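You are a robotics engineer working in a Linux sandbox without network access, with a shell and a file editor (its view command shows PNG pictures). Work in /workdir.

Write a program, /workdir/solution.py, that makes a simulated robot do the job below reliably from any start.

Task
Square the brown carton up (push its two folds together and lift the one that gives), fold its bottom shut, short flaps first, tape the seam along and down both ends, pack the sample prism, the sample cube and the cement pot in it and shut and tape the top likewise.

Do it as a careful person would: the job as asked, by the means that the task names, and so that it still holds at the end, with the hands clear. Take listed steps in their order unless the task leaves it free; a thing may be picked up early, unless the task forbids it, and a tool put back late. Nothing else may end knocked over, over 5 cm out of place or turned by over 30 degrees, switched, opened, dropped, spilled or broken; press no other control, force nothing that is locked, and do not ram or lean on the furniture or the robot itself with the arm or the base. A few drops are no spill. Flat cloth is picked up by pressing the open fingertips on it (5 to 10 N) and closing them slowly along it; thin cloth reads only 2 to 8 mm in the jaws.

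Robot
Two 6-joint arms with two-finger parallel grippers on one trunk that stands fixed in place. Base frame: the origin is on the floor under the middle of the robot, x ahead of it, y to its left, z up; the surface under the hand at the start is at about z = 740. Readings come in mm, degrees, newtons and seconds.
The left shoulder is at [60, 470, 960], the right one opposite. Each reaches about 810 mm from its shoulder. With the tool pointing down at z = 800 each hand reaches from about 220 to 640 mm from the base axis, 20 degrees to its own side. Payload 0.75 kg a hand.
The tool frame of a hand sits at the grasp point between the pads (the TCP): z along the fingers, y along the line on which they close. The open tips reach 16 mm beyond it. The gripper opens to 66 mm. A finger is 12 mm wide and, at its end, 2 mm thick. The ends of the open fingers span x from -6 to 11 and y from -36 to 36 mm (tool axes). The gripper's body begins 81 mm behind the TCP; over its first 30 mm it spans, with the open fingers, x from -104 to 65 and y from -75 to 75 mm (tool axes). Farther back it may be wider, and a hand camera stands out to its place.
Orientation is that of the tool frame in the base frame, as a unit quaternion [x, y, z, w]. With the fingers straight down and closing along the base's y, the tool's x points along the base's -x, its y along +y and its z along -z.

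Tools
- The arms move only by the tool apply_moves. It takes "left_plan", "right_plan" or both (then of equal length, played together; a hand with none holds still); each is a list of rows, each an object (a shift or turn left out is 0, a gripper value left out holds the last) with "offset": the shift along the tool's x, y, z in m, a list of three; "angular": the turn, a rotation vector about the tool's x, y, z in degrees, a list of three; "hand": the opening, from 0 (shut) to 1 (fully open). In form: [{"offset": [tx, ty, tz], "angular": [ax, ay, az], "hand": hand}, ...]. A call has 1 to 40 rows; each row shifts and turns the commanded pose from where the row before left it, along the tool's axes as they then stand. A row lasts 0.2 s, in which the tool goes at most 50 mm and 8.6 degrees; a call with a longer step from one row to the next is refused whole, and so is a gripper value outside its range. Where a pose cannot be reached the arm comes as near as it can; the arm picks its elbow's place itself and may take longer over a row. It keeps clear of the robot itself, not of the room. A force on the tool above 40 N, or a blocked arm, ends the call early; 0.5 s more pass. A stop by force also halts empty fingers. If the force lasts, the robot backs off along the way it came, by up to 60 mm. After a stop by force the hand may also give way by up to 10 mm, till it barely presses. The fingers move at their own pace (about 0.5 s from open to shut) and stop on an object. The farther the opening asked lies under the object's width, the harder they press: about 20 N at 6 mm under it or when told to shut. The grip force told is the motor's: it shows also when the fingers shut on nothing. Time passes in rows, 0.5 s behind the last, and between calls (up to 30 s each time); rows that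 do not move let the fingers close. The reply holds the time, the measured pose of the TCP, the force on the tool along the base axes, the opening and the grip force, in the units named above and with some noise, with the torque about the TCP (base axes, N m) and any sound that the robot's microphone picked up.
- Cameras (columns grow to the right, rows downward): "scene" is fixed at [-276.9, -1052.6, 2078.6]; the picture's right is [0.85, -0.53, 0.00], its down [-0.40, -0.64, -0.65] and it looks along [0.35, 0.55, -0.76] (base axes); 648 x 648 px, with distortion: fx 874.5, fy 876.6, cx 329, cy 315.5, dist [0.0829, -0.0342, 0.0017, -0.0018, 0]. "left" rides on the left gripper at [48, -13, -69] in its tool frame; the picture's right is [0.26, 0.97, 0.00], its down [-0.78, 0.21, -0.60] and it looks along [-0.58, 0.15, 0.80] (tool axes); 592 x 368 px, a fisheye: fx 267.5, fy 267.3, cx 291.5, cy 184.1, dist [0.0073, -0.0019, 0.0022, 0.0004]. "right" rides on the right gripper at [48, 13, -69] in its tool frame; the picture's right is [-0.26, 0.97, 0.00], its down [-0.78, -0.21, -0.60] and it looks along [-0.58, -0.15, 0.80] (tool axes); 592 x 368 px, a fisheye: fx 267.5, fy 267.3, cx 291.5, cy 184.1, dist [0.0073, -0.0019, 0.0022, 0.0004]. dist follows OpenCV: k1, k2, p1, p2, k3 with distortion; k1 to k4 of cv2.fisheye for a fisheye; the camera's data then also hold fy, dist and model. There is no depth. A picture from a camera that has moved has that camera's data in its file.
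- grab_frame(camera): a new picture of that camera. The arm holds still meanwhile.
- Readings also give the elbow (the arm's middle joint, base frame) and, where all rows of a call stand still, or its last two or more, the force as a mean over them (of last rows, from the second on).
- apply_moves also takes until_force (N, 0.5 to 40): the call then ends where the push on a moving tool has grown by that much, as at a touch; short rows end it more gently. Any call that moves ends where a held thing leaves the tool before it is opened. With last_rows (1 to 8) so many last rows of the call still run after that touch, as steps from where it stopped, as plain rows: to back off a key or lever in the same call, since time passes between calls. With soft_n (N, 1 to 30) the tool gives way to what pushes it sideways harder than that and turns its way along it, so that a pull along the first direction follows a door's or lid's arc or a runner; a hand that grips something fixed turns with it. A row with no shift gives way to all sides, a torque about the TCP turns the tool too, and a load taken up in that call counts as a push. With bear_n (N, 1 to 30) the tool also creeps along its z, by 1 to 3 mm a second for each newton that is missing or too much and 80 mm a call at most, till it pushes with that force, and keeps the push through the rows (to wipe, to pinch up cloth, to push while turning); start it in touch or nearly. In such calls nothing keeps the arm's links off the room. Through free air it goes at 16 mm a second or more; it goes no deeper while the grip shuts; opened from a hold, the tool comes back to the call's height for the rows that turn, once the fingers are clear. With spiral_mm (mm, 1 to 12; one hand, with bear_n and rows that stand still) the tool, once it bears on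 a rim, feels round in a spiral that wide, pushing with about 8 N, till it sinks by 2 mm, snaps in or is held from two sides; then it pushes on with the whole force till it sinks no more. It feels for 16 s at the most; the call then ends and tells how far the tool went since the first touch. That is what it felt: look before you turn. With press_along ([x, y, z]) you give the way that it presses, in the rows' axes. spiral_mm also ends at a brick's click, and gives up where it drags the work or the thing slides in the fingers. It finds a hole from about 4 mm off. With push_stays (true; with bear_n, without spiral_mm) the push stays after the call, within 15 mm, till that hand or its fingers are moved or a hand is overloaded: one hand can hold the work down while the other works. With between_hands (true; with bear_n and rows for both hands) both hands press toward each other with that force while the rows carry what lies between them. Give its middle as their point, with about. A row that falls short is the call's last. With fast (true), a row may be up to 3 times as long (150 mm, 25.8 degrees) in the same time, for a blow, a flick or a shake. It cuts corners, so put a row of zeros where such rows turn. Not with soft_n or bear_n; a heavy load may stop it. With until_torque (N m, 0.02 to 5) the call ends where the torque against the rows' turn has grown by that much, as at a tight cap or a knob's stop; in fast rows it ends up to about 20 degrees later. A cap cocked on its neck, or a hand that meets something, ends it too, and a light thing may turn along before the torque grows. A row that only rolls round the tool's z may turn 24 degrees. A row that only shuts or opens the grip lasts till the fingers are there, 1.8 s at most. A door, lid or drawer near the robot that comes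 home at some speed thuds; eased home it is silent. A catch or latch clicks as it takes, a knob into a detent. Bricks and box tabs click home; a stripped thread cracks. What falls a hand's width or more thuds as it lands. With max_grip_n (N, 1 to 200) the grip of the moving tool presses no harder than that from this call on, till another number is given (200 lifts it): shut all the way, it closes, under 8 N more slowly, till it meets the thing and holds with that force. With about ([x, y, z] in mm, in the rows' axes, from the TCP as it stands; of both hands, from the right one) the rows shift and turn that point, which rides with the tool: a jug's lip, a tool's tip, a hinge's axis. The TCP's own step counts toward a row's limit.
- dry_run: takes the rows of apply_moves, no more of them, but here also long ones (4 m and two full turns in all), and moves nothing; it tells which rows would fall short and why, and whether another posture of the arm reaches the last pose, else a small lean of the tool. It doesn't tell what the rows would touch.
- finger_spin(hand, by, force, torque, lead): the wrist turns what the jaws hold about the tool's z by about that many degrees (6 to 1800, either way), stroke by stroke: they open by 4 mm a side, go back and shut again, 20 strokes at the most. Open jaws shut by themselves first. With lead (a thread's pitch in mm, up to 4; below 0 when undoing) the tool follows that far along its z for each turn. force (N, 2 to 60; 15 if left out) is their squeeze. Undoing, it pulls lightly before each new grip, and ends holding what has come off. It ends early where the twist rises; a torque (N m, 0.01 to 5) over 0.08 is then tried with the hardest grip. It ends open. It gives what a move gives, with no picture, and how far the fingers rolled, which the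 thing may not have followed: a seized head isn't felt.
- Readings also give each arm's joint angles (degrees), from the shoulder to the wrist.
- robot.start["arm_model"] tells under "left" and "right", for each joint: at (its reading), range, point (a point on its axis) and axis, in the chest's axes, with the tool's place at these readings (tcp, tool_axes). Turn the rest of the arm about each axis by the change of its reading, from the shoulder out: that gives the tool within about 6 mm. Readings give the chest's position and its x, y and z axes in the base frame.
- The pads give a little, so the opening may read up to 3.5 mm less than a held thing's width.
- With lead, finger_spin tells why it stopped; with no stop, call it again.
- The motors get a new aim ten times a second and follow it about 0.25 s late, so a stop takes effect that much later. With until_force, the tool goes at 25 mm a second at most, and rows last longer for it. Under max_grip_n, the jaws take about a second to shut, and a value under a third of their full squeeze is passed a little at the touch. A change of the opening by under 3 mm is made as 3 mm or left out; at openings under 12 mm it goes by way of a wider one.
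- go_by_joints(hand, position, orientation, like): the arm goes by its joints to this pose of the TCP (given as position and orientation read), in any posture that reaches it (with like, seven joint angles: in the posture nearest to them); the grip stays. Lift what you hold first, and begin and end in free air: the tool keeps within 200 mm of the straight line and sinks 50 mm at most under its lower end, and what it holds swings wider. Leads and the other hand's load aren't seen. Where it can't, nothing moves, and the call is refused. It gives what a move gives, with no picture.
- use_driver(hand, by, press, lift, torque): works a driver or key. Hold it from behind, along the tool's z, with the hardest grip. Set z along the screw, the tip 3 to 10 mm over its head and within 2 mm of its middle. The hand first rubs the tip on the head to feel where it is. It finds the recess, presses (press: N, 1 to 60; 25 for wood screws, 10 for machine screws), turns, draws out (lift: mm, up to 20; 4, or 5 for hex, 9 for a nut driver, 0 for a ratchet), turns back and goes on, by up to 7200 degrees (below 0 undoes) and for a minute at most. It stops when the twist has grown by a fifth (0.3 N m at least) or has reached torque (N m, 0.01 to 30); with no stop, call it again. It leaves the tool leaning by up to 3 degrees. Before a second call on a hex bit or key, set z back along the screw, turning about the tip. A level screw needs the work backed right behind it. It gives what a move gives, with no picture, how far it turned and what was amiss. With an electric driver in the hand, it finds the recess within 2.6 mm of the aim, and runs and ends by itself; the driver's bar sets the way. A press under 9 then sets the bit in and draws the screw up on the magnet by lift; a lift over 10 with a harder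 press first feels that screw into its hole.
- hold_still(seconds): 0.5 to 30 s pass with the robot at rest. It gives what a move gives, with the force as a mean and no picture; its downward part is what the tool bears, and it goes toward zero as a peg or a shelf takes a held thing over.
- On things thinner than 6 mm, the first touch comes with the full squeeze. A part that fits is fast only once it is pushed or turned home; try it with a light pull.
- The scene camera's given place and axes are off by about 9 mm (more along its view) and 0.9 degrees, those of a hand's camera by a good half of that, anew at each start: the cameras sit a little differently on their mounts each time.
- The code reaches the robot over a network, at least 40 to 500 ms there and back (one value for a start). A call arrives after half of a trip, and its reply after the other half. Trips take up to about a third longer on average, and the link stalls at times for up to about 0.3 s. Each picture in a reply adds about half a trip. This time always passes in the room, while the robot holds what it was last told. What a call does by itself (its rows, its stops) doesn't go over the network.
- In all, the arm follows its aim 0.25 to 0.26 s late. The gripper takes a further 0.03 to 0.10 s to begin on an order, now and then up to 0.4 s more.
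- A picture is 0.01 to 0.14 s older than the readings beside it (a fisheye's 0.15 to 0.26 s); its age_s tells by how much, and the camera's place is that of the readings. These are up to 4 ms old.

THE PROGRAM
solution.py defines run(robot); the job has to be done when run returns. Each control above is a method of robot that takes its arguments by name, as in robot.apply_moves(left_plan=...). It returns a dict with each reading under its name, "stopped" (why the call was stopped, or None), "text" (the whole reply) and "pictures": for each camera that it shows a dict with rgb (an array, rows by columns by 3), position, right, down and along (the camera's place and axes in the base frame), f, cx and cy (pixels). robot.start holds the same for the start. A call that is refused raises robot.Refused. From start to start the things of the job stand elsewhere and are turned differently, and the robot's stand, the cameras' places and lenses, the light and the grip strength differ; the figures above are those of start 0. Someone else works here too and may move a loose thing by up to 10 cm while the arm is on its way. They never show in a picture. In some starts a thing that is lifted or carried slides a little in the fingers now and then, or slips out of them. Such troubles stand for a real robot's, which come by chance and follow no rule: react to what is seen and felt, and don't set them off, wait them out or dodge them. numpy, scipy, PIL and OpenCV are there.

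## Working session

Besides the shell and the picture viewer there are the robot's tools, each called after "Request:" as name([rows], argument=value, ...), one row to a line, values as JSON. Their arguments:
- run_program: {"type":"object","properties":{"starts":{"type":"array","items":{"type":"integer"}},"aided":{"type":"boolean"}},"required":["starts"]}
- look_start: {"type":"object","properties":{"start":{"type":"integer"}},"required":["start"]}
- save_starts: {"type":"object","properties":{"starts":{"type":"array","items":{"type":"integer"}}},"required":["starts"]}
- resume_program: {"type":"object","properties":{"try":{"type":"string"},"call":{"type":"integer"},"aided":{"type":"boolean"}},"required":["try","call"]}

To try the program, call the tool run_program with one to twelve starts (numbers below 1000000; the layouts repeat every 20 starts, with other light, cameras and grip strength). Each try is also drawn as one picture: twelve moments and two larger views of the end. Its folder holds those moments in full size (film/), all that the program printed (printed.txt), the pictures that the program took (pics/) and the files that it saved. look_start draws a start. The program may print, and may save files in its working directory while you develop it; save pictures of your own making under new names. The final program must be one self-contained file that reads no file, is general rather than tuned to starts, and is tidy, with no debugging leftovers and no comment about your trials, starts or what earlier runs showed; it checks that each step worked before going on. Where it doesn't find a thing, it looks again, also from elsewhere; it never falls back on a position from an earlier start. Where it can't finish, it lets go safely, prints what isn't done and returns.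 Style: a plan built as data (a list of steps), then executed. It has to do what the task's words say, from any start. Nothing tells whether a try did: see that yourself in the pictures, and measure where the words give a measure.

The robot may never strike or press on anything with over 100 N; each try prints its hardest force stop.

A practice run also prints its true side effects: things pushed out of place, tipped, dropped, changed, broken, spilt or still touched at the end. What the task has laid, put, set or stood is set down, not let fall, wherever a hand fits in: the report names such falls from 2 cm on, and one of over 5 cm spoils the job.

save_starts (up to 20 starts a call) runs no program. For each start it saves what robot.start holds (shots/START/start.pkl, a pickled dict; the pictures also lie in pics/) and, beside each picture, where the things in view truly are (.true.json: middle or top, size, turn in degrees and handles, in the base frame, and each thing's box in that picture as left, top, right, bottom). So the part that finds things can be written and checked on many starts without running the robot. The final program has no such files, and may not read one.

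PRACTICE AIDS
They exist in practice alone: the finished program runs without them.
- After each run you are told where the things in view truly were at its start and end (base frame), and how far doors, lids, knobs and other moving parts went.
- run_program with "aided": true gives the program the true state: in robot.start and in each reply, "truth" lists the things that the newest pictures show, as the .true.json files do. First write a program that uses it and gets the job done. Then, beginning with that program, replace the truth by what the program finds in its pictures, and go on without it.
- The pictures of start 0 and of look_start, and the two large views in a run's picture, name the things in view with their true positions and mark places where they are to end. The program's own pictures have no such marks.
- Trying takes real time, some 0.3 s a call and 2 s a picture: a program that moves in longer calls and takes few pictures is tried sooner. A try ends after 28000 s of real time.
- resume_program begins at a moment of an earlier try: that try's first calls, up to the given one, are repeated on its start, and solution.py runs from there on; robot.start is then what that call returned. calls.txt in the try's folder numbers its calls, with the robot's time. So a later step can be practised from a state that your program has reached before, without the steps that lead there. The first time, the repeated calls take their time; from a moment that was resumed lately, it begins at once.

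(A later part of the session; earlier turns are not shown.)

```bash
cd /workdir; cat src/h_tape.py src/z_plan.py
```

```text
# ---------------------------------------------------------------------------------------- tape

GUN_GRIP, GUN_WEIGHT = vec(-76, -17, 39), 4.0
PINCH_POINT = vec(2, 0, 12)                             # about which the gun swings in a light grip, in the tool frame


def hold_gun(job, hold):
    job.holds["right"] = ("tape gun", hold)
    job.right.load, job.right.contact = (GUN_WEIGHT, apply(hold, GUN_CENTRE)), apply(hold, ROLLER)
    job.right.cargo = np.column_stack([apply(hold, GUN_BALLS[:, :3]), GUN_BALLS[:, 3]])


def measure_gun(job, *cameras):
    """Measures how the gun sits in the hand, with the hand's own camera and any others."""
    views = [job.look(camera) for camera in ("right",) + cameras]
    views[0].hiding = np.zeros((0, 4))
    tool = job.right.tool()
    grip = tool @ pose(PINCH_POINT)
    guess = tool @ job.holds["right"][1]
    swings = np.array([turned(turned(np.eye(4), grip[:3, 1], swing, grip[:3, 3]), guess[:3, 2], tilt, grip[:3, 3])
                       for swing, tilt in grid(span(16 if cameras else 4, 2), span(9, 1.5))])
    guess = sweep(views, GUN.at(guess), swings, 3) @ guess
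    about = pose(grip[:3, 3], guess[:3, :3])
    found = fit(views, lambda x: GUN.at(about @ small(x) @ inv(about) @ guess), (4, 1, 3, 2, 4, 4) if cameras else (1, 0.3, 0.5, 0.5, 3, 4), (7, 4, 3), 5)
    if found.share < 0.3 or found.count < 20:
        truth_gun(job, found)  #dev
        raise Trouble("the tape gun is not seen in the hand")
    hold_gun(job, inv(tool) @ about @ small(found.x) @ inv(about) @ guess)
    truth_gun(job, found)  #dev


def take_gun(job):
    """Lifts the gun in a light grip, so that it swings down, leans the hand and grips hard."""
    def grasp():
        return pointing(apply(job.gun, GUN_GRIP), job.gun[:3, 0], 90, at=PAD_POINT)

    job.grip("right", 1)
    for attempt in range(4):
        job.travel("right", shifted(grasp(), 110 * Z))
        place, found = fit_on_table([job.look("scene"), job.look("right")], GUN, job.gun, 14)
        truth_place('blue tape gun', place, found)  #dev
        if found.share > 0.5:
            job.gun, moved = place, gap(job.gun, place)[0]
            if moved < 10:
                break
        else:
            job.find_gun()
    else:
        raise Trouble("the tape gun does not stay in its place")
    T = grasp()
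    trim = job.settle("right", shifted(T, 28 * Z))
    job.settle("right", shifted(T, trim))
    job.grip("right", 0, 12)
    width = job.grip("right", 0, 12)
    log('  gun width', width)  #dev
    if abs(width - 19) > 5:
        raise Trouble("the hand has missed the tape gun")
    lying, toward = inv(job.right.tool()) @ job.gun, job.gun[:3, 0]
    job.gun = None
    hold_gun(job, turned(lying, Y, 113, PINCH_POINT))
    top = apply(T, PINCH_POINT) + 275 * Z
    job.move(speed=10, right=pointing(top, toward, 90, at=PINCH_POINT))
    job.move(turn=3, rest=3, right=pointing(top, toward, 57, at=PINCH_POINT))
    job.grip("right", 0)
    measure_gun(job, "scene")


# The roller's way: its place along the seam and above the carton's middle, the gun's pitch, and the
# push along the seam and down. On the end walls it aims deep, as the gun gives way in the fingers.
TO_START = ((-156, 70, -68, 0, 0), (-156, 40, -78, 0, 0), (-156, 15, -86, 0, 0))
ONTO_START = ((-136, 15, -86, 0, 0), (-120, 15, -86, 5, 0), (-112, 15, -86, 9, 0), (-108, 20, -86, 10, 0))
UP_START = ((-120, 30, -82, 4, 0), (-120, 45, -76, 4, 0), (-120, 58, -70, 4, 1), (-112, 63, -65, 2, 4), (-100, 65, -62, 1, 7))
FIRST_STRETCH = ((-85, 66, -62, 0, 9), (-70, 66, -64, 0, 11))
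ALONG_SEAM = ((-40, 66, -62, 0, 11), (0, 66, -60, 0, 10), (40, 66, -58, 0, 9), (75, 67, -52, 0, 7))
DOWN_END = ((100, 70, -45, 0, 4), (112, 70, -38, 0, 4), (124, 69, -35, 0, 3), (132, 67, -35, 0, 2), (139, 62, -35, 0, 1),
            (141, 54, -35, 0, 0), (137, 52, -35, -3, 0), (133, 52, -35, -5, 0), (131, 52, -35, -6, 0), (131, 44, -35, -6, 0),
            (131, 32, -35, -6, 0), (131, 18, -35, -6, 0), (131, 4, -35, -6, 0))
CUT = ((134, 4, -42, -3, 0), (134, 4, -50, -3, 0), (134, 4, -57, -3, 0), (170, 0, -50, 0, 0), (300, 12, -50, 0, 0))


def roller_at(job, along, height, pitch, forward=0, down=0, aside=0):
    """The right hand's pose and push for the roller at a place over the carton; less steep if out of reach."""
    frame = job.carton.frame

    def hand(less):
        R = frame[:3, :3] @ spin(1, 180 + pitch + less) @ spin(0, -90)
        return pose(apply(frame, (along, aside, height)) - R @ ROLLER, R) @ inv(job.holds["right"][1])

    return job.right.within_reach(hand), forward * job.carton.along - down * Z


def roll(job, waypoints, speed=5):
    """Leads the roller through waypoints; tells whether tape was heard to run off."""
    job.heard.clear()
    for waypoint in waypoints:
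        job.move(speed=speed, turn=2, rest=2, right=roller_at(job, *waypoint))
        measure_gun(job)
        truth_roller(job, waypoint)  #dev
    return "rip" in job.heard


def press_beside_seam(job):
    """Moves the left fingertips out of the gun's way, to keep the carton from sliding."""
    beside = FOLD_NEAR._replace(offset=-20, radius=24)
    T = job.left.goal
    job.move(speed=8, left=[(T, -3 * Z), shifted(T, 14 * Z - 10 * job.carton.frame[:3, 1]),
                            on_flap(job, "left", beside, 90, above=16)[0], on_flap(job, "left", beside, 90, 14)])


def tape_seam(job):
    """Lays one strip up the left wall, along the seam and down the right wall, and cuts it."""
    near = shifted(job.right.goal, (job.carton.frame[0, 3] + 20 - job.right.tip[0]) * X + 50 * Z)
    job.move(speed=20, turn=4, right=[near] + [roller_at(job, along, 100, pitch, aside=aside) for along, pitch, aside in
                                               ((250, -65, 60), (60, -55, 80), (-150, -60, 60))])
    job.move(speed=5, left=(job.left.goal, job.left.push - 2.5 * Z))
    measure_gun(job, "scene")
    roll(job, TO_START, 8)
    if not (roll(job, ONTO_START[:2], 4) or roll(job, ONTO_START[2:3], 4) or roll(job, ONTO_START[3:], 4)):
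        raise Trouble("the tape does not take on the carton's end")
    roll(job, UP_START + FIRST_STRETCH)
    press_beside_seam(job)
    roll(job, ALONG_SEAM)
    roll(job, DOWN_END, 4)
    roll(job, CUT, 6)
    if "snap" not in job.heard:
        raise Trouble("the tape has not been cut")
    job.move(speed=8, left=[(job.left.goal, -2 * Z), shifted(job.left.goal, 25 * Z), shifted(job.left.goal, 90 * Z)])


def lay_gun_down(job):
    """Stands the gun on its roller end at its first place and lets it swing flat in a light grip."""
    home, hold = job.gun_home, job.holds["right"][1]
    foot, grip = ROLLER * (1, 1, 0), apply(inv(hold), PINCH_POINT)

    def gun(pitch):
        return home @ pose(foot) @ pose(NONE, spin(1, pitch)) @ pose(-foot - 12 * sind(pitch) * X)

    def hand(pitch, dip):
        return pointing(apply(gun(pitch), grip), home[:3, 0], dip, at=PINCH_POINT)

    upright, dip = gun(72) @ inv(hold), 72 - atand(hold[0, 0], hold[2, 0])
    level_with = shifted(upright, (job.right.goal[0, 3] - upright[0, 3]) * X + 60 * Z)
    job.move(speed=20, turn=4, right=[level_with, shifted(upright, 45 * Z)])
    job.move(speed=6, rest=2, right=upright)
    job.right.load = (GUN_WEIGHT / 2, PINCH_POINT)
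    job.grip("right", 0, 12)
    job.move(speed=7, turn=3, right=[hand(72 * (1 - t), dip + (90 - dip) * min(1, 1.3 * t)) for t in np.linspace(0.15, 1, 8)])
    job.right.load, job.right.contact, job.right.cargo = (0.0, NONE), FINGERTIP, np.zeros((0, 4))
    job.move(rest=2, right=job.right.goal)
    job.grip("right", 1)
    del job.holds["right"]
    job.gun = home
    job.shift("right", 120 * Z, speed=15)


def put_gun_back(job):
    lay_gun_down(job)
    place, found = fit_on_table([job.look("scene"), job.look("right")], GUN, job.gun, 28)
    truth_place('blue tape gun', place, found)  #dev
    job.gun = place


# ---------------------------------------------------------------------------------------- plan

Step = namedtuple("Step", "name action arguments", defaults=((),))
PLAN = [
    Step("calibrate", calibrate),
    Step("survey", survey),
    Step("make room", make_room),
    Step("square", square_up),
    Step("stand", stand_bottom_up),
    Step("shut bottom", shut_bottom),
    Step("take gun", take_gun),
    Step("tape bottom", tape_seam),
    Step("gun back", put_gun_back),
    Step("turn upright", turn_upright),
    Step("pack prism", pack, (PRISM,)),
    Step("pack cube", pack, (CUBE,)),
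    Step("pack pot", pack, (POT,)),
    Step("shut top", shut_top),
    Step("take gun again", take_gun),
    Step("tape top", tape_seam),
    Step("gun back again", put_gun_back),
]


def run(robot):
    job = Job(robot)
    for number, step in enumerate(PLAN):
        if skip_step(job, number, step): continue  #dev
        step.action(job, *step.arguments)
```

```bash
cd /workdir; cat src/e_job.py src/f_goods.py
```

```text
# ------------------------------------------------------------------------------ what is known

GOODS_PLANE = TopView((190, 760), (-200, 440), 3)
# Where the cameras look for the goods and for the gun, and from above where.
GOODS_OUTLOOKS = (((320, 20), (300, 50)), ((310, 230), (290, 240)), ((530, 240), (480, 260)),
                  ((560, 50), (470, 120)), ((430, 140), (390, 170)))
GUN_OUTLOOKS = (((450, -560), (400, -500)), ((450, -620), (400, -700)))


class Job(Rig):
    """The rig with what is known of the things."""

    def __init__(self, robot):
        super().__init__(robot)
        self.left, self.right = self.arms.values()
        self.unknown = {}                               # regions in which things may stand unseen
        self.edges = None                               # the table's least x and greatest y
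        self.carton = None
        self.places = {}                                # of the goods on the table
        self.packed = {}                                # of the goods in the carton, in its base's frame
        self.gun = self.gun_home = None                 # where the gun lies, and where it lay at first
        self.holds = {}                                 # of held things, in the tool frame

    def obstacles(self):
        boxes = {**super().obstacles(), **self.unknown}
        boxes.update({good.name: good.solid.bounds(self.places[good.name]) for good in GOODS if good.name in self.places})
        if self.carton:
            boxes["carton"] = self.carton.bounds
        if self.gun is not None:
            boxes["gun"] = GUN.bounds(self.gun)
        return boxes

    def spot(self, stance):
        """The base pose at which both arms can work on the carton in a stance."""
        x = np.clip(self.edges[0] + 85, 332, 345)
        if stance == "lying":
            gun, half = GUN.bounds(self.gun_home)
            return level(x, np.clip(gun[1, 3] + np.abs(gun[1, :3]) @ half + 355, -140, -70), TABLE, -90)
        return level(x, -130, TABLE, -90) if stance == "bottom up" else level(x - 3, -80, TABLE, -90)

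    def tour(self, side, outlooks, attempt):
        """Pictures of the table from above; each further attempt looks from other places."""
        aside = 70 * min(attempt, 1) * heading(100 + 130 * attempt)
        views = [self.look("scene")]
        for target, wish in outlooks:
            try:
                views.append(self.look_at(side, vec(*target, TABLE), vec(*wish, 1065) + aside))
            except Trouble:
                continue
        return views

    def find_goods(self, goods):
        for good in goods:
            self.places.pop(good.name, None)
        self.unknown["low"] = (pose((500, 0, TABLE)), vec(500, 900, 60))
        for attempt in range(3):
            views = self.tour("left", GOODS_OUTLOOKS, attempt)
            self.edges = self.edges or find_table_edges(views)
            for good in goods:
                others = [(other, self.places[other.name]) for other in GOODS if other.name in self.places]
                if good.name not in self.places and (place := find_good(views, good, GOODS_PLANE, others)) is not None:
                    self.places[good.name] = place
                    truth_place(good.name, place)  #dev
            missing = [good.name for good in goods if good.name not in self.places]
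            if not missing:
                del self.unknown["low"]
                return
        raise Trouble(f"the {' and the '.join(missing)} cannot be found")

    def find_gun(self):
        for attempt in range(3):
            place = find_gun(self.tour("right", GUN_OUTLOOKS, attempt))
            if place is not None:
                self.gun = place
                truth_place('blue tape gun', place)  #dev
                return
        raise Trouble("the tape gun cannot be found")

    def measure_carton(self, *hands, guesses=None):
        """Measures the carton with the scene camera and the cameras of hands, as they stand."""
        views = [self.look(camera) for camera in ("scene",) + hands]
        for reach, guess in itertools.product((18, 130), guesses or [self.carton]):
            carton, found = guess.fitted(views, reach)
            truth_carton(carton, found, reach, hands)  #dev
            if found.share > 0.72 and found.count > 25:
                self.carton = carton
                return
        raise Trouble("the carton is not to be seen as expected")

    def look_round_carton(self, sides=SIDES, guesses=None):
        """Measures the carton from well above its ends."""
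        centre = (guesses or [self.carton])[0].frame[:3, 3]
        for attempt in range(2):
            for side in sides:
                self.face(side, centre, centre + (60 * attempt, -(230 - 70 * attempt) * SIGN[side], 300))
            try:
                return self.measure_carton(*sides, guesses=guesses)
            except Trouble:
                if attempt:
                    raise

    def approach(self, poses, opening=0, wrist_up=False):
        """Takes hands to poses(carton), and measures the carton from there until it stays as expected."""
        for _ in range(3):
            before, targets = self.carton.frame, poses(self.carton)
            for side, T in targets.items():
                if opening is not None and abs(self.arms[side].width / 66 - opening) > 0.1:
                    self.grip(side, opening)
                self.travel(side, T, wrist_up)
            try:
                self.measure_carton(*targets)
            except Trouble:
                self.look_round_carton(tuple(targets))
                continue
            distance, angle = gap(before, self.carton.frame)
            if distance < 15 and angle < 6:
                return
        raise Trouble("the carton does not stay in its place")


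def calibrate(job):
    """Finds the flat carton, and by many looks at it the errors of arms and cameras."""
    job.unknown["beyond"] = (pose((650, 0, 870)), vec(200, 900, 140))
    for side, arm in job.arms.items():
        job.swing(side, np.maximum(arm.q - (0, 12, 0, 0, 0, 0), LIMITS[:, 0] + 5))
    job.go_home()
    views = [job.look("scene")]
    for side in SIDES:
        views.append(job.look_at(side, vec(380, -180 - 60 * SIGN[side], TABLE), vec(300, -180 - 150 * SIGN[side], 1180)))
        job.go_home(side)
    sheet = find_sheet(views[:1] * 2 + views)
    far = apply(sheet, grid((-120, 290), (142,), (0,)))[:, 0].max()
    job.unknown = {"beyond": (pose((far + 300, -250, 870)), vec(300, 350, 140)), "low": (pose((500, 0, TABLE)), vec(500, 900, 60))}
    calibration = Calibration(job, sheet)
    for view in views:
        calibration.add(calibration.update(view))
    for side in SIDES:
        sights = 0
        for q in itertools.islice(calibration.postures(side), 18):
            try:
                job.travel(side, q)
            except Trouble:
                continue
            sights += calibration.add(job.look(side))
            if sights == 10:
                break
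        job.go_home(side)
        if sights < 6:
            raise Trouble(f"the {side} camera has too few sights of the carton")
    calibration.add(job.look("scene"))
    agreement = calibration.agreement()
    log('agreement', agreement.min(), agreement.mean(), len(agreement), 'errors', job.left.errors, job.right.errors, calibration.x[36:])  #dev
    if min(agreement[0], agreement[-1], np.percentile(agreement, 15)) < 0.7:
        raise Trouble("the sights of the carton disagree")
    job.carton = Carton(calibration.sheet)
    truth_carton(job.carton)  #dev


def survey(job):
    job.find_goods(GOODS)
    job.go_home("left")
    job.find_gun()
    job.gun_home = job.gun
    job.go_home("right")


# --------------------------------------------------------------------------------------- goods

LIFT_REACH = {PRISM.name: 520, CUBE.name: 610, POT.name: 630}   # from the left shoulder
PAD_POINT = vec(2, 0, 0)


def reach_of(place):
    return norm(place[..., :2, 3] - shoulder("left")[:2])


def footprint(good, place):
    """Points round a good's foot, for one pose or many."""
    a, b = good.half[:2]
    if good is POT:
        return apply(place, [a * heading(angle) for angle in range(0, 360, 30)])
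    return apply(place, [(u, v, 0) for u in np.linspace(-a, a, int(a / 12) + 1) for v in (-b, 0, b)])


def room_from(boxes, points):
    """How far each set of points stays from all the boxes."""
    return np.min([box_distance(*box, points).min(-1) for box in boxes] + [np.full(points.shape[:-2], 1e3)], 0)


def other_things(job, good):
    return [box for name, box in job.obstacles().items() if name in ("carton", "gun", *job.places) and name != good.name]


def pull_of(good, place):
    """The shift that brings a good near enough to be lifted."""
    excess = reach_of(place) - LIFT_REACH[good.name]
    return unit((shoulder("left") - place[:3, 3]) * (1, 1, 0)) * (excess + 20) * (excess > 0)


def lane_of(good, place):
    """Boxes that cover a good's way as it is pulled in."""
    return [good.solid.bounds(shifted(place, t * pull_of(good, place))) for t in np.linspace(0, 1, 8)]


def working_room(job):
    """Boxes on the table that the carton and the hands at its ends will need."""
    x = job.spot("upright")[0, 3]
    boxes = [(pose((x, 100, TABLE)), vec(62, 125, 50)), (pose((x, -200, TABLE)), vec(190, 285, 50))]
    return boxes + [Carton(base).bounds for base in sheet_path(job)]


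def free_spot(job, good, avoid):
    """The nearest place at which a good can be set down and taken again, outside boxes to avoid if there is any."""
    place = job.places[good.name]
    turns = range(-90, 90, 15) if good is PRISM else (0,)
    x = grid(range(220, 660, 10), range(60, 400, 10), turns)
    bearing = atand(x[:, 1] - shoulder("left")[1], x[:, 0] - shoulder("left")[0])
    spots = pose(x * (1, 1, 0) + TABLE * Z, spin(2, bearing + x[:, 2]))
    spots = spots[(reach_of(spots) > 290) & (reach_of(spots) < LIFT_REACH[good.name] - 12)]
    points = footprint(good, spots)
    edge = np.minimum(points[..., 0].min(1) - max(job.edges[0], PLATFORM_FRONT + 40), job.edges[1] - points[..., 1].max(1))
    shortfall = 30 * np.maximum(0, 32 - room_from(other_things(job, good), points)) + 30 * np.maximum(0, 18 - edge)
    for weight, boxes in avoid:
        shortfall += weight * np.clip(14 - room_from(boxes, points), 0, 60)
    return spots[np.argmin(shortfall + 0.1 * norm(spots[:, :3, 3] - place[:3, 3]))]


def grasps_of(job, good, lean):
    """Poses in which the left hand can take a good, the best first."""
    place, arm, rated = job.places[good.name], job.left, []
    outward = unit((place[:3, 3] - shoulder("left")) * (1, 1, 0))
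    for turn in range(0, 360, {PRISM.name: 180, CUBE.name: 90, POT.name: 30}[good.name]):
        toward, top = heading(yaw_of(place) + turn), place[:3, 3] + (2 * good.half[2] - 4) * Z
        try:
            T = arm.within_reach(lambda angle: pointing(top, toward, 90 - angle, at=PAD_POINT), lean)
        except Trouble:
            continue
        q = arm.joints(T)
        if easy(q) and toward @ outward > -0.35:
            room = job.clearance("left", q, ignore=(good.name, "table", "beyond"))
            rated.append((min(room, 12) + 4 * toward @ outward + 60 * -T[2, 2], T))
    if not rated:
        raise Trouble(f"the {good.name} is out of reach")
    return max(rated, key=lambda r: r[0])[1]


def look_again(job, good, reach=14):
    """Measures a good with the left camera as it stands, or else searches for it; gives how far off it was."""
    before = job.places[good.name]
    place, found = fit_on_table([job.look("left")], good.solid, before, reach)
    truth_place(good.name, place, found)  #dev
    if found.share > 0.5 and found.count >= 14:
        job.places[good.name] = place
        return gap(before, place)[0]
    job.find_goods([good])
    return np.inf


def hover_over(job, good, target):
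    """Takes the left hand over target(), a pose that depends on the good's place, till the good is seen to stay."""
    for _ in range(4):
        job.travel("left", shifted(target(), -65 * target()[:3, 2]))
        if look_again(job, good) < 10:
            return target()
    raise Trouble(f"the {good.name} does not stay in its place")


def pull_in(job, good):
    """Draws a good that is too far out to be lifted toward the arm, with the fingertips on its top."""
    def on_top(part=0.0, above=0.0):
        place = job.places[good.name]
        pull = pull_of(good, place)
        outward = unit((place[:3, 3] - shoulder("left")) * (1, 1, 0))
        point = place[:3, 3] + (2 * good.half[2] + above) * Z + 5 * outward + part * pull
        return job.left.within_reach(lambda lean: pointing(point, outward, 88 - lean))

    job.grip("left", 0)
    hover_over(job, good, on_top)
    pull = pull_of(good, job.places[good.name])
    trim = job.settle("left", on_top(0, 8), axes=(1, 1, 0))
    job.move(speed=8, left=(shifted(on_top(), trim), -8 * Z))
    job.move(speed=8, left=[(shifted(on_top(part), trim), 3.5 * unit(pull) - 8 * Z) for part in np.linspace(0, 1, 6)])
    job.move(speed=8, left=[on_top(1), on_top(1, 70)])
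    job.places[good.name] = shifted(job.places[good.name], pull)
    look_again(job, good, 28)


def take(job, good, lean=0):
    """Lifts a good with the left hand."""
    arm = job.left
    job.grip("left", 1)
    T = hover_over(job, good, lambda: grasps_of(job, good, lean))
    if reach_of(job.places[good.name]) > LIFT_REACH[good.name] + 15:
        raise Trouble(f"the {good.name} lies too far out to be lifted")
    trim = job.settle("left", shifted(T, -26 * T[:3, 2]))
    job.settle("left", shifted(T, trim))
    job.grip("left", 0)
    if abs(job.grip("left", 0) - 2 * good.half[1] + 2) > 5:
        raise Trouble(f"the hand has missed the {good.name}")
    hold = inv(arm.tool()) @ job.places.pop(good.name)
    job.holds["left"] = (good.name, hold)
    centres = apply(hold, [(u, 0, good.half[2]) for u in span(good.half[0] - good.half[1], 30)])
    arm.load, arm.cargo = (good.weight, centres.mean(0)), np.column_stack([centres, [1.3 * good.half[1]] * len(centres)])
    job.shift("left", 80 * Z, speed=12)
    truth_hold(job, good)  #dev


def release(job, T):
    """Lowers the left hand to T, where what it holds stands, and lets go gently."""
    arm = job.left
    trim = job.settle("left", shifted(T, 14 * Z))
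    job.move(speed=4, left=shifted(T, trim - 2 * Z))
    arm.load = (0.0, NONE)
    job.move(rest=2, left=shifted(T, trim - 2 * Z))
    for opening in np.linspace(arm.width / 66 + 0.1, 1, 3):
        job.grip("left", min(opening, 1))
    arm.cargo = np.zeros((0, 4))


def set_aside(job, good, avoid):
    """Carries a good to a free place on the table."""
    spot = free_spot(job, good, avoid)
    log('  aside', good.name, spot[:2, 3], yaw_of(spot))  #dev
    take(job, good)
    hold = job.holds["left"][1]
    targets = [spot @ pose(NONE, spin(2, turn)) @ inv(hold) for turn in range(0, 360, 180 if good is PRISM else 90)]
    outward = unit((spot[:3, 3] - shoulder("left")) * (1, 1, 0))
    T = min(targets, key=lambda T: T[:3, 0] @ outward)
    T = job.left.within_reach(lambda lean: turned(T, np.cross(outward, Z), lean, spot[:3, 3]))
    job.travel("left", shifted(T, 80 * Z))
    release(job, T)
    del job.holds["left"]
    job.places[good.name] = level(*(T @ hold)[:2, 3], TABLE, yaw_of(T @ hold))
    job.shift("left", -70 * T[:3, 2])
    look_again(job, good)


def arrange(job, goods, needed):
    """Brings goods within lifting reach, and all goods out of the needed boxes."""
    for _ in range(12):
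        lying = [good for good in GOODS if good.name in job.places]
        far = [good for good in lying if pull_of(good, job.places[good.name]).any()]
        lanes = {good.name: lane_of(good, job.places[good.name]) for good in far}

        def within(boxes, good, margin):
            return room_from(boxes, footprint(good, job.places[good.name])) < margin

        def lanes_but(good):
            return [box for name, lane in lanes.items() if name != good.name for box in lane]

        wanted = [good for good in far if good.name in [g.name for g in goods] or within(needed, good, 0)]
        free = [good for good in far if not any(within(lanes[good.name], other, 8) for other in lying if other is not good)]
        near = [good for good in lying if good.name not in lanes]
        blocking = [good for good in near if wanted and within(lanes_but(good), good, 8)]
        in_the_way = [good for good in near if within(needed, good, 0)]
        if wanted and free:
            pull_in(job, free[0])
        elif blocking or in_the_way:
            good = max(blocking or in_the_way, key=lambda g: g.half[0])
            set_aside(job, good, [(10, lanes_but(good)), (2, needed)])
        elif wanted:
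            pull_in(job, min(wanted, key=lambda g: reach_of(job.places[g.name])))
        else:
            return
    raise Trouble("the goods cannot be brought out of the way")


def make_room(job):
    job.find_goods([good for good in GOODS if good.name not in job.places]) if len(job.places) < len(GOODS) else None
    arrange(job, GOODS, working_room(job))
    job.go_home("left")


# Where each good goes: along and across the carton, and the hand's lean along and across it.
BERTHS = {PRISM.name: (-28, 44.5, 0, 24), CUBE.name: (18, -6, 10, 0), POT.name: (-44, -4, 0, 0)}
FLOOR = TABLE + 2 * BOARD


def pack(job, good):
    """Sets a good down in the carton; the prism by the far wall, which takes a hand that leans."""
    along, across, lean, tilt = BERTHS[good.name]

    def inside(above, part=1.0):
        base, hold = job.carton.base, job.holds["left"][1]

        def hand(angle):
            T = turned(pointing(NONE, base[:3, 0], 90 - angle), base[:3, 0], tilt, NONE)
            lowest = footprint(good, T @ hold)[:, 2].min()
            middle = apply(T @ hold, good.half[2] * Z)
            return shifted(T, (apply(base, (along, across * part, 0)) - middle) * (1, 1, 0) + (FLOOR + above - lowest) * Z)

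        return job.left.within_reach(hand, lean)

    arrange(job, [good], [])
    take(job, good, lean)
    job.shift("left", (1020 - job.left.goal[2, 3]) * Z)
    job.approach(lambda _: {"left": inside(225, 0.65)}, None)
    job.move(speed=15, left=[inside(160, 0.65), inside(105), inside(40)])
    T = inside(0)
    release(job, T)
    berth = T @ job.holds["left"][1]
    job.move(speed=12, left=[shifted(T, -38 * T[:3, 2]), inside(95, 0.8), inside(215, 0.65)])
    del job.holds["left"]
    guess = level(*apply(berth, good.half[2] * Z)[:2], FLOOR, yaw_of(berth))
    place, found = fit_on_table([job.look("left")], good.solid, guess, 21)
    truth_place(good.name, place, found)  #dev
    job.packed[good.name] = inv(job.carton.base) @ place
```

```bash
cd /workdir; cat src/d_things.py; cat dev/patch.py; cat dev/build; cat dev/lg
```

```text
# -------------------------------------------------------------------------------------- things

# The carton's frame sits in its middle: x toward the right wall, y toward the far wall, z along
# the tube. Walls and flaps are listed near, right, far, left.
HALF_LONG, HALF_WIDE, BOARD, FLAP = 120.0, 85.0, 3.5, 86.2
HINGES = vec(55.5, 52, 55.5, 52)
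FLAT = 2.2                                              # the angle between the walls of the flat carton
OPEN, SHUT = np.zeros(4), np.full(4, 90.0)


def carton_shape(shear, upper=OPEN, lower=OPEN):
    wide = HALF_WIDE * heading(shear)
    corners = np.array([-HALF_LONG * X - wide, HALF_LONG * X - wide, HALF_LONG * X + wide, -HALF_LONG * X + wide])
    sides = np.roll(corners, -1, 0) - corners
    inward = np.cross(Z, unit(sides))
    walls = pose(corners + sides / 2 - inward * BOARD / 2, np.stack([unit(sides), inward, np.tile(Z, (4, 1))], -1))
    frames, halves = [walls], [np.column_stack([norm(sides) / 2, [BOARD / 2] * 4, HINGES])]
    for end, angles in ((1, upper), (-1, lower)):
        frames.append(walls @ pose(end * HINGES[:, None] * Z, spin(0, -end * angles)) @ pose(end * FLAP / 2 * Z))
        halves.append(np.column_stack([norm(sides) / 2 - 2.5, [BOARD / 2] * 4, [FLAP / 2] * 4]))
    return Solid(np.vstack(frames), np.vstack(halves), ["brown"] * 12)


def nudged(T, x):
    """A level pose moved by x[0], x[1] on the table and turned by x[2] about its own origin."""
    return pose(T[:3, 3] + (x[0], x[1], 0), spin(2, x[2]) @ T[:3, :3])


def table_moves(T, reach, step, turn, turn_step):
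    """Rigid moves of a thing at T over the table."""
    x = grid(span(reach, step), span(reach, step), span(turn, turn_step))
    return pose(T[:3, 3] + x * (1, 1, 0), spin(2, x[:, 2])) @ pose(-T[:3, 3])


class Carton(namedtuple("Carton", "base stance shear upper lower", defaults=("lying", FLAT, OPEN, OPEN))):
    """The carton: `base` is on the table under its middle or, as it lies, under its lowest wall's."""

    @property
    def frame(self):
        if self.stance == "lying":
            return self.base @ pose((HALF_WIDE * cosd(self.shear), 0, BOARD + HALF_WIDE * sind(self.shear)), spin(0, 90))
        return self.base @ pose({"bottom up": 141.5, "upright": 58.0}[self.stance] * Z)

    @property
    def along(self):
        return self.base[:3, 0]

    @property
    def solid(self):
        return carton_shape(self.shear, self.upper, self.lower).at(self.frame)

    @property
    def bounds(self):
        return carton_shape(self.shear, self.upper, self.lower).bounds(self.frame)

    def varied(self, x):
        return self._replace(base=nudged(self.base, x), shear=self.shear + x[3], upper=self.upper + x[4:])

    def fitted(self, views, reach):
        """The carton as the pictures show it within `reach` of here, and the fit."""
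        carton = self
        for far, turn in ((reach, 30), (18, 6))[reach <= 18:]:
            moves = table_moves(carton.frame, far, far / 9, turn, turn / 4)
            carton = carton._replace(base=sweep(views, carton.solid, moves, far / 9) @ carton.base)
        free = np.r_[1, 1, 1, self.shear != FLAT, (self.shear != FLAT) & (self.upper != 90)]
        found = fit(views, lambda x: carton.varied(x * free).solid, (8, 8, 4, 6, 3, 3, 3, 3))
        return carton.varied(found.x * free), found


def find_sheet(views):
    """Roughly where the flat carton lies."""
    plane = TopView((0, 800), (-700, 400), 6)
    brown = plane.votes(views, "brown", TABLE + 5, 0.075)
    score, x, y, yaw = plane.peaks(range(-180, 0, 3), lambda yaw: plane.respond(
        brown, yaw, 300, lambda u, v: contrast(rectangle(u, v, 205, 142), rectangle(u, v, 235, 172))))[0]
    log('sheet score', score)  #dev
    if score < 0.25:
        raise Trouble("the flat carton is not to be seen")
    return level(x, y, TABLE, yaw) @ pose(-HALF_WIDE * X)


# A good's frame stands on the table under its middle; the hand closes along its y.
Good = namedtuple("Good", "name half weight solid")
PRISM = Good("sample prism", vec(80, 20, 20), 5.5, block((0, 0, 20), (80, 20, 20), "grey"))
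CUBE = Good("sample cube", vec(25, 25, 25), 2.7, block((0, 0, 25), (25, 25, 25), "grey"))
POT = Good("cement pot", vec(27, 27, 23), 1.0, drum((0, 0, 43), 26.2, 2.9, "red") + drum((0, 0, 19), 25.5, 19, "", 4))
GOODS = (POT, PRISM, CUBE)

# The tape gun's frame is on the table under its middle as it lies, x from the handle to the roller.
ROLL, ROLLER, GUN_CENTRE = vec(34.5, 9.5, 32), vec(141, -52, 31), vec(15, -5, 22)
HANDLE = vec(-89.5, -17, 30)
GUN = (drum(ROLL, 52, 24, "orange") + drum(ROLL + 14.5 * Z, 35.5, 10, "blue") + drum(ROLLER, 12, 25, "", 3)
       + block((106, -12.5, 32), (51, 0.3, 24), "orange", -61) + block((20, -6.5, 2.5), (60, 29.5, 1.5), "")
       + block(HANDLE, (63.5, 10.5, 11), "blue") + block(HANDLE, (63.5, 9, 14.5), "blue")
       + block(HANDLE, (63.5, 5.5, 16), "blue") + block((-33, -17, 12), (7, 10, 8), "blue"))
GUN_BALLS = np.array([(*ROLL, 58), (*ROLLER, 28), (100, -25, 30, 34), (-60, -17, 30, 20), (-100, -17, 30, 20),
                      (-138, -17, 30, 20)])


def fit_on_table(views, solid, guess, reach=0):
    """A solid's pose on the table near a guess, which may be off by `reach`; and the fit."""
    if reach:
        guess = sweep(views, solid.at(guess), table_moves(guess, reach, reach / 7, 10, 2.5), reach / 7) @ guess
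    found = fit(views, lambda x: solid.at(nudged(guess, x)), (8, 8, 8), (7, 4, 3), 6)
    return nudged(guess, found.x), found


def good_candidates(views, good, plane):
    """Poses at which the pictures show something like a good's top."""
    top = TABLE + 2 * good.half[2]
    if good is POT:
        red = plane.votes(views, "red", top, 0.08)
        found = plane.peaks([0], lambda yaw: plane.respond(
            red, yaw, 45, lambda u, v: contrast(np.hypot(u, v) < 25, np.hypot(u, v) < 42)), 2)
    else:
        grey = np.clip(plane.median(views, "grey", top), -0.1, 0.16)
        a, b = good.half[:2]

        def edge(normal, half, other):
            def weigh(u, v):
                depth, along = half - (u, v, -u, -v)[normal], (v, u)[normal % 2]
                strip = (np.abs(along) < other - 2) & (np.abs(depth) < 9)
                return contrast(strip & (depth > 2), strip & (depth < -2))
            return weigh

        def score_at(yaw):
            sides = [plane.respond(grey, yaw, a + 20, edge(k, *((a, b), (b, a))[k % 2])) for k in range(4)]
            return np.minimum(np.array(sides), 0.03).sum(0) + np.min(sides, 0)

        found = plane.peaks(range(0, 180 if a > b else 90, 5), score_at, 4)
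    return [level(x, y, TABLE, yaw) for _, x, y, yaw in found]


def find_good(views, good, plane, others=()):
    """A good's pose on the table, or None; `others` are (good, pose) of those known to lie elsewhere."""
    best, place = 0.5, None
    for guess in good_candidates(views, good, plane):
        T, found = fit_on_table(views, good.solid, guess)
        log('   candidate', good.name, T[:2, 3], yaw_of(T), found.count, found.share)  #dev
        apart = all(box_distance(P, other.half, T[:3, 3]) > good.half[1] - 6 for other, P in others)
        if apart and found.count >= 14 and found.share > best:
            best, place = found.share, T
    return place


def find_gun(views):
    """The pose of the lying tape gun, or None."""
    plane = TopView((100, 800), (-950, -100), 4)
    hub, tape = (plane.votes(views, name, TABLE + 54, limit) for name, limit in (("blue", 0.12), ("orange", 0.08)))
    handle = plane.votes(views, "blue", TABLE + 44, 0.12)
    roll = (plane.respond(hub, 0, 60, lambda u, v: contrast(np.hypot(u, v) < 33, np.hypot(u, v) < 54))
            + plane.respond(tape, 0, 60, lambda u, v: -contrast(np.hypot(u, v) < 37, np.hypot(u, v) < 52)))
    score, x, y, yaw = plane.peaks(range(0, 360, 4), lambda yaw: roll + plane.respond(
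        handle, yaw, 200, lambda u, v: contrast(rectangle(u + 128, v + 26, 58, 10), rectangle(u + 128, v + 26, 58, 35))))[0]
    T, found = fit_on_table(views, GUN, level(x, y, TABLE, yaw) @ pose(-ROLL * (1, 1, 0)), 10)
    log('   gun', score, T[:2, 3], yaw_of(T), found.count, found.share)  #dev
    return T if found.share > 0.5 and found.count > 30 else None


def find_table_edges(views):
    """The least x and the greatest y of the table top, where its colour ends."""
    plane = TopView((180, 640), (-120, 560), 4)
    warmth, light = (plane.median(views, name, TABLE) for name in ("brown", "grey"))
    across = np.median(warmth[plane.xs > 300], 0)
    fall = across[:-4] - across[4:]
    left = plane.ys[2:-2][np.argmax(fall * (plane.ys[2:-2] > 150))] if fall.max() > 0.012 else plane.ys[-1]
    strip = (plane.ys > 0) & (plane.ys < left - 20)
    change = np.median((np.abs(warmth[3:] - warmth[:-3]) * 3 + np.abs(light[3:] - light[:-3]))[:, strip], 1)
    edges = plane.xs[1:-2][(change > 0.06) & (plane.xs[1:-2] < 330)]
    log('   table', fall.max(), change.max())  #dev
    return (edges.max() if len(edges) else plane.xs[0]), left


class Calibration:
    """Finds the errors of arms and cameras, and the flat carton's pose, from sights of its outline."""

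    def __init__(self, rig, sheet):
        self.rig, self.guess, self.sheet, self.sights = rig, sheet, sheet, []
        self.x = np.zeros(45)
        self.sigma = np.r_[ERROR_SPREAD, ERROR_SPREAD, 9, 9, 14, 1, 1, 1, 40, 40, 6]

    def add(self, view):
        """Takes a picture in, if the carton's outline is found in it."""
        solid = Carton(self.sheet).solid
        eye = pose(view.T[:3, 3], view.T[:3, :3])
        reach = 9 if view.fisheye else 2.5
        turns = grid(span(reach, reach / 10), span(reach, reach / 10), span(6, 3))
        solid = solid.at(sweep([view], solid, eye @ pose(NONE, from_rotvec(turns)) @ inv(eye)))
        found = fit([view], lambda x: solid.at(eye @ small(x) @ inv(eye)), (15, 15, 15, 4, 4, 4), (14, 10, 6, 4, 3))
        if found.share < 0.7 or found.count < 40:
            return False
        m = found.matches[0]
        self.sights.append((view, apply(inv(self.sheet), Carton(self.sheet).solid.points(m.box, m.local)), m))
        for scale in (20, 4, 1):
            self.x = robust_fit(self.misses, self.x, self.sigma, scale, 2)
        self.install(self.x)
        return True

    def install(self, x):
        for arm, errors in zip(self.rig.arms.values(), (x[:18], x[18:36])):
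            if not np.array_equal(errors, arm.errors):
                arm.set_errors(errors)
        self.rig.scene_shift, self.sheet = small(x[36:42]), nudged(self.guess, x[42:])

    def update(self, view):
        """Gives a picture its camera's pose by the errors as now known."""
        arm = self.rig.arms.get(view.camera)
        view.T = arm.tool(view.q) @ arm.mount if arm else view.given @ self.rig.scene_shift
        return view

    def misses(self, x):
        self.install(x)
        return np.concatenate([((self.update(view).project(apply(self.sheet, points)) - m.uv) * m.normal).sum(1)
                               for view, points, m in self.sights])

    def agreement(self):
        """For each picture, the share of its edge points that are in accord with the rest."""
        close = np.abs(self.misses(self.x)) < 2
        ends = np.cumsum([len(points) for _, points, _ in self.sights])
        return np.array([part.mean() for part in np.split(close, ends[:-1])])

    def postures(self, side):
        """Joint angles from which a hand sees the carton, each as unlike the earlier ones as can be."""
        middle = apply(self.sheet, (HALF_WIDE + 50 * SIGN[side], 0, 0))
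        places = middle + grid(span(210, 70), span(280, 70), (200, 270, 340))
        places = places[(norm(places - middle) < 400) & (norm(places - middle) > 240)]
        q, _ = self.rig.viewpoints(side, middle, places, room=45)
        q = q[(np.abs(q[:, 3]) < 115) & (np.abs(q[:, 5]) < 150)]
        weights = vec(2, 2, 1.5, 1, 1, 0.6)
        novelty = norm((q - HOME) * weights)
        chosen = q[np.argmin(novelty)]
        while True:
            yield chosen
            novelty = np.minimum(novelty, norm((q - chosen) * weights))
            chosen = q[np.argmax(novelty)]




# ---- development only
import pickle, traceback, time as _time
np.set_printoptions(precision=2, suppress=True, linewidth=220)
DEV = dict(n=0, truth={}, states=[], views=[], calls=[], out=None, clock=0)
def log(*a):
    if DEV['out'] is None: DEV['out'] = open('log.txt', 'w')
    print(f"[{DEV['n']}]", *[round(float(x), 2) if isinstance(x, (float, np.floating)) else x for x in a], file=DEV['out']); DEV['out'].flush()
def take_truth(reply):
    for t in reply.get('truth') or []: DEV['truth'][t['name'].replace('brown carton ', '')] = dict(t, time=DEV['n'])
def record(rig, control, r):
    DEV['n'] += 1; take_truth(r); DEV['clock'] = r.get('clock', DEV['clock'])
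    extra = {k: str(v)[:130] for k, v in r.items() if k not in ('text', 'truth', 'pictures', 'clock', 'taken', 'arm_model', 'stops so far') and not k.startswith(('left_', 'right_', 'chest', 'stopped in')) and 'allow a turn' not in k and v is not None}
    if extra: log('  !', extra)
    DEV['last'] = {k: v for k, v in r.items() if k not in ('pictures', 'truth')} if 'left_width' in r else DEV.get('last')
def keep_view(rig, view):
    view.n = DEV['n']
    DEV['views'].append({k: v for k, v in vars(view).items() if k not in ('rgb', 'tints')} | dict(truth=dict(DEV['truth']), step=DEV.get('step'), tools={s: a.tool() for s, a in rig.arms.items()}))
def true(name):
    t = DEV['truth'].get(name)
    return t and dict(t, age=DEV['n'] - t['time'])
def brief(name):
    t = true(name)
    return t and ' '.join(f'{k[:4]} {t[k]}' for k in ('centre', 'yaw', 'tilt', 'now') if k in t) + (f" OLD{t['age']}" if t['age'] else '')
def flaps(end):
    return [(lambda t: t and (str(int(t['now'])) + '?' * bool(t['age'])))(true(f'{w} {end} flap')) for w in ('front', 'right', 'back', 'left')]
def truth_place(name, place, found=None):
    log('  seen', name, place[:2, 3], yaw_of(place), found and (found.count, round(found.share, 2)), '| true', brief(name))
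def truth_hold(job, good):
    T = job.left.tool() @ job.holds['left'][1]; log('  held', good.name, apply(T, good.half[2] * Z), 'width', job.left.width, '| true', brief(good.name))
def truth_carton(c, found=None, reach=None, hands=''):
    near = c.solid.frames[0 if c.stance != 'upright' else 2, :3, 3]; w = true('right wall')
    log('  carton', c.stance, c.base[:2, 3], yaw_of(c.base), 'shear', c.shear, np.round(c.upper).astype(int), found and (reach, ''.join(h[0] for h in hands), found.count, round(found.share, 2)), 'front wall', np.round(near), '| true', brief('brown carton'), w and w['now'], *flaps('top' if c.stance == 'upright' else 'bottom'))
def state_of(job):
    keep = {k: v for k, v in vars(job).items() if k not in ('robot', 'arms', 'left', 'right')}
    return dict(job=dict(keep, carton=job.carton and tuple(job.carton)), arms={s: dict(vars(a)) for s, a in job.arms.items()}, n=DEV['n'], truth=DEV['truth'])
def restore(job, st):
    vars(job).update(st['job']); job.carton = job.carton and Carton(*job.carton); DEV['n'] = st['n']; DEV['truth'] = st['truth']
    for s, a in job.arms.items(): vars(a).update(st['arms'][s])
def mark(job, name):
    DEV['states'].append((name, DEV['n'], pickle.dumps(state_of(job))))
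def skip_step(job, number, step):
    DEV['job'] = job
    if 'RESUME' in globals() and not DEV.get('resumed'):
        if step.name != RESUME[0]: return True
        DEV['resumed'] = True; restore(job, pickle.loads(RESUME[2]))
    if DEV.get('stopped'): return True
    DEV['step'] = step.name; mark(job, step.name); log('=====', step.name, 'clock', int(DEV['clock']), 'cpu', int(_time.process_time()))
    if step.name == globals().get('UNTIL'): DEV['stopped'] = True; return True
_run = run
def run(robot):
    take_truth(robot.start)
    try: _run(robot)
    except Exception:
        log(traceback.format_exc()); print(traceback.format_exc()[-400:])
    if 'job' in DEV: mark(DEV['job'], 'end')
    log('end clock', int(DEV['clock']), 'cpu', int(_time.process_time()))
    pickle.dump({k: DEV[k] for k in ('states', 'views')}, open('dev.pkl', 'wb'))
def true_hold(job, T=None, g=None):
    """gun in the right tool, from the truth"""
    g = g or true('blue tape gun'); T = job.right.tool() if T is None else T; c = apply(inv(T), g['centre']); h = apply(inv(T), g['handles'][0])
    d = c - h; gx = unit(d - Y * (d @ Y)); R = np.column_stack([gx, Y, np.cross(gx, Y)]) @ rot(Z, np.degrees(np.arcsin(d @ Y / 94.5) - np.arcsin(17 / 94.5)))
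    return pose(c - R @ vec(0, 0, 29), R)
def hold_text(H):
    return f"pivot {atand(H[0, 0], H[2, 0]):.1f} inplane {np.degrees(np.arcsin(H[1, 0])):.1f} twist {np.degrees(np.arcsin(H[1, 2])):.1f} grip {apply(inv(H), PINCH_POINT)} roller {apply(H, ROLLER)}"
def truth_gun(job, found=None):
    log('  hold', hold_text(job.holds['right'][1]), found and (found.count, round(found.share, 2)), 'w', job.right.width, *(['| true', hold_text(true_hold(job)), true('blue tape gun')['age']] if true('blue tape gun') else []))
def truth_roller(job, w):
    G = job.right.tool() @ job.holds['right'][1]; p = apply(inv(job.carton.frame) @ G, ROLLER); H = job.holds['right'][1]
    t = true('blue tape gun'); q = t and apply(inv(job.carton.frame) @ job.right.tool() @ true_hold(job), ROLLER)
    log('  roll', w, 'at', np.round(p), 'pitch', round(atand(G[2, 0], -G[:3, 0] @ job.carton.along)), 'true', t and np.round(q), job.heard, brief('brown carton'), *flaps('top' if job.carton.stance == 'upright' else 'bottom')[::2])
#!/usr/bin/env python3
"""build [final] [from TRY[:START] STEP] [until STEP] [extra FILE]"""
import sys, glob, os, pickle, re
os.chdir('/workdir'); a = sys.argv[1:]
src = ''.join(open(f).read() for f in sorted(glob.glob('src/[a-z]_*.py')))
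if 'final' in a: src = ''.join(l for l in src.splitlines(True) if not l.rstrip().endswith('#dev'))
else:
    src += open('dev/patch.py').read()
    if 'extra' in a: src += open('dev/' + a[a.index('extra') + 1]).read()
    if 'from' in a:
        t, step = a[a.index('from') + 1:][:2]; t = t.split(':')
        d = glob.glob(f'runs/{int(t[0]):03d}_start{t[1] if len(t) > 1 else "*"}')[0]
        s = [s for s in pickle.load(open(d + '/dev.pkl', 'rb'))['states'] if s[0].startswith(step)][-1]
        name = a[a.index('as') + 1] if 'as' in a else s[0]
        src += f'RESUME = {(name, s[1], s[2])!r}\n'; print(d, 'call', s[1], s[0])
    if 'until' in a: src += f"UNTIL = [s.name for s in PLAN if s.name.startswith({a[a.index('until') + 1]!r})][0]\n"
compile(src, 'solution.py', 'exec'); open('solution.py', 'w').write(src)
#!/bin/bash
# lg TRY [START]: log of a try
cat /workdir/runs/$(printf %03d $1)_start${2:-*}/log.txt
```

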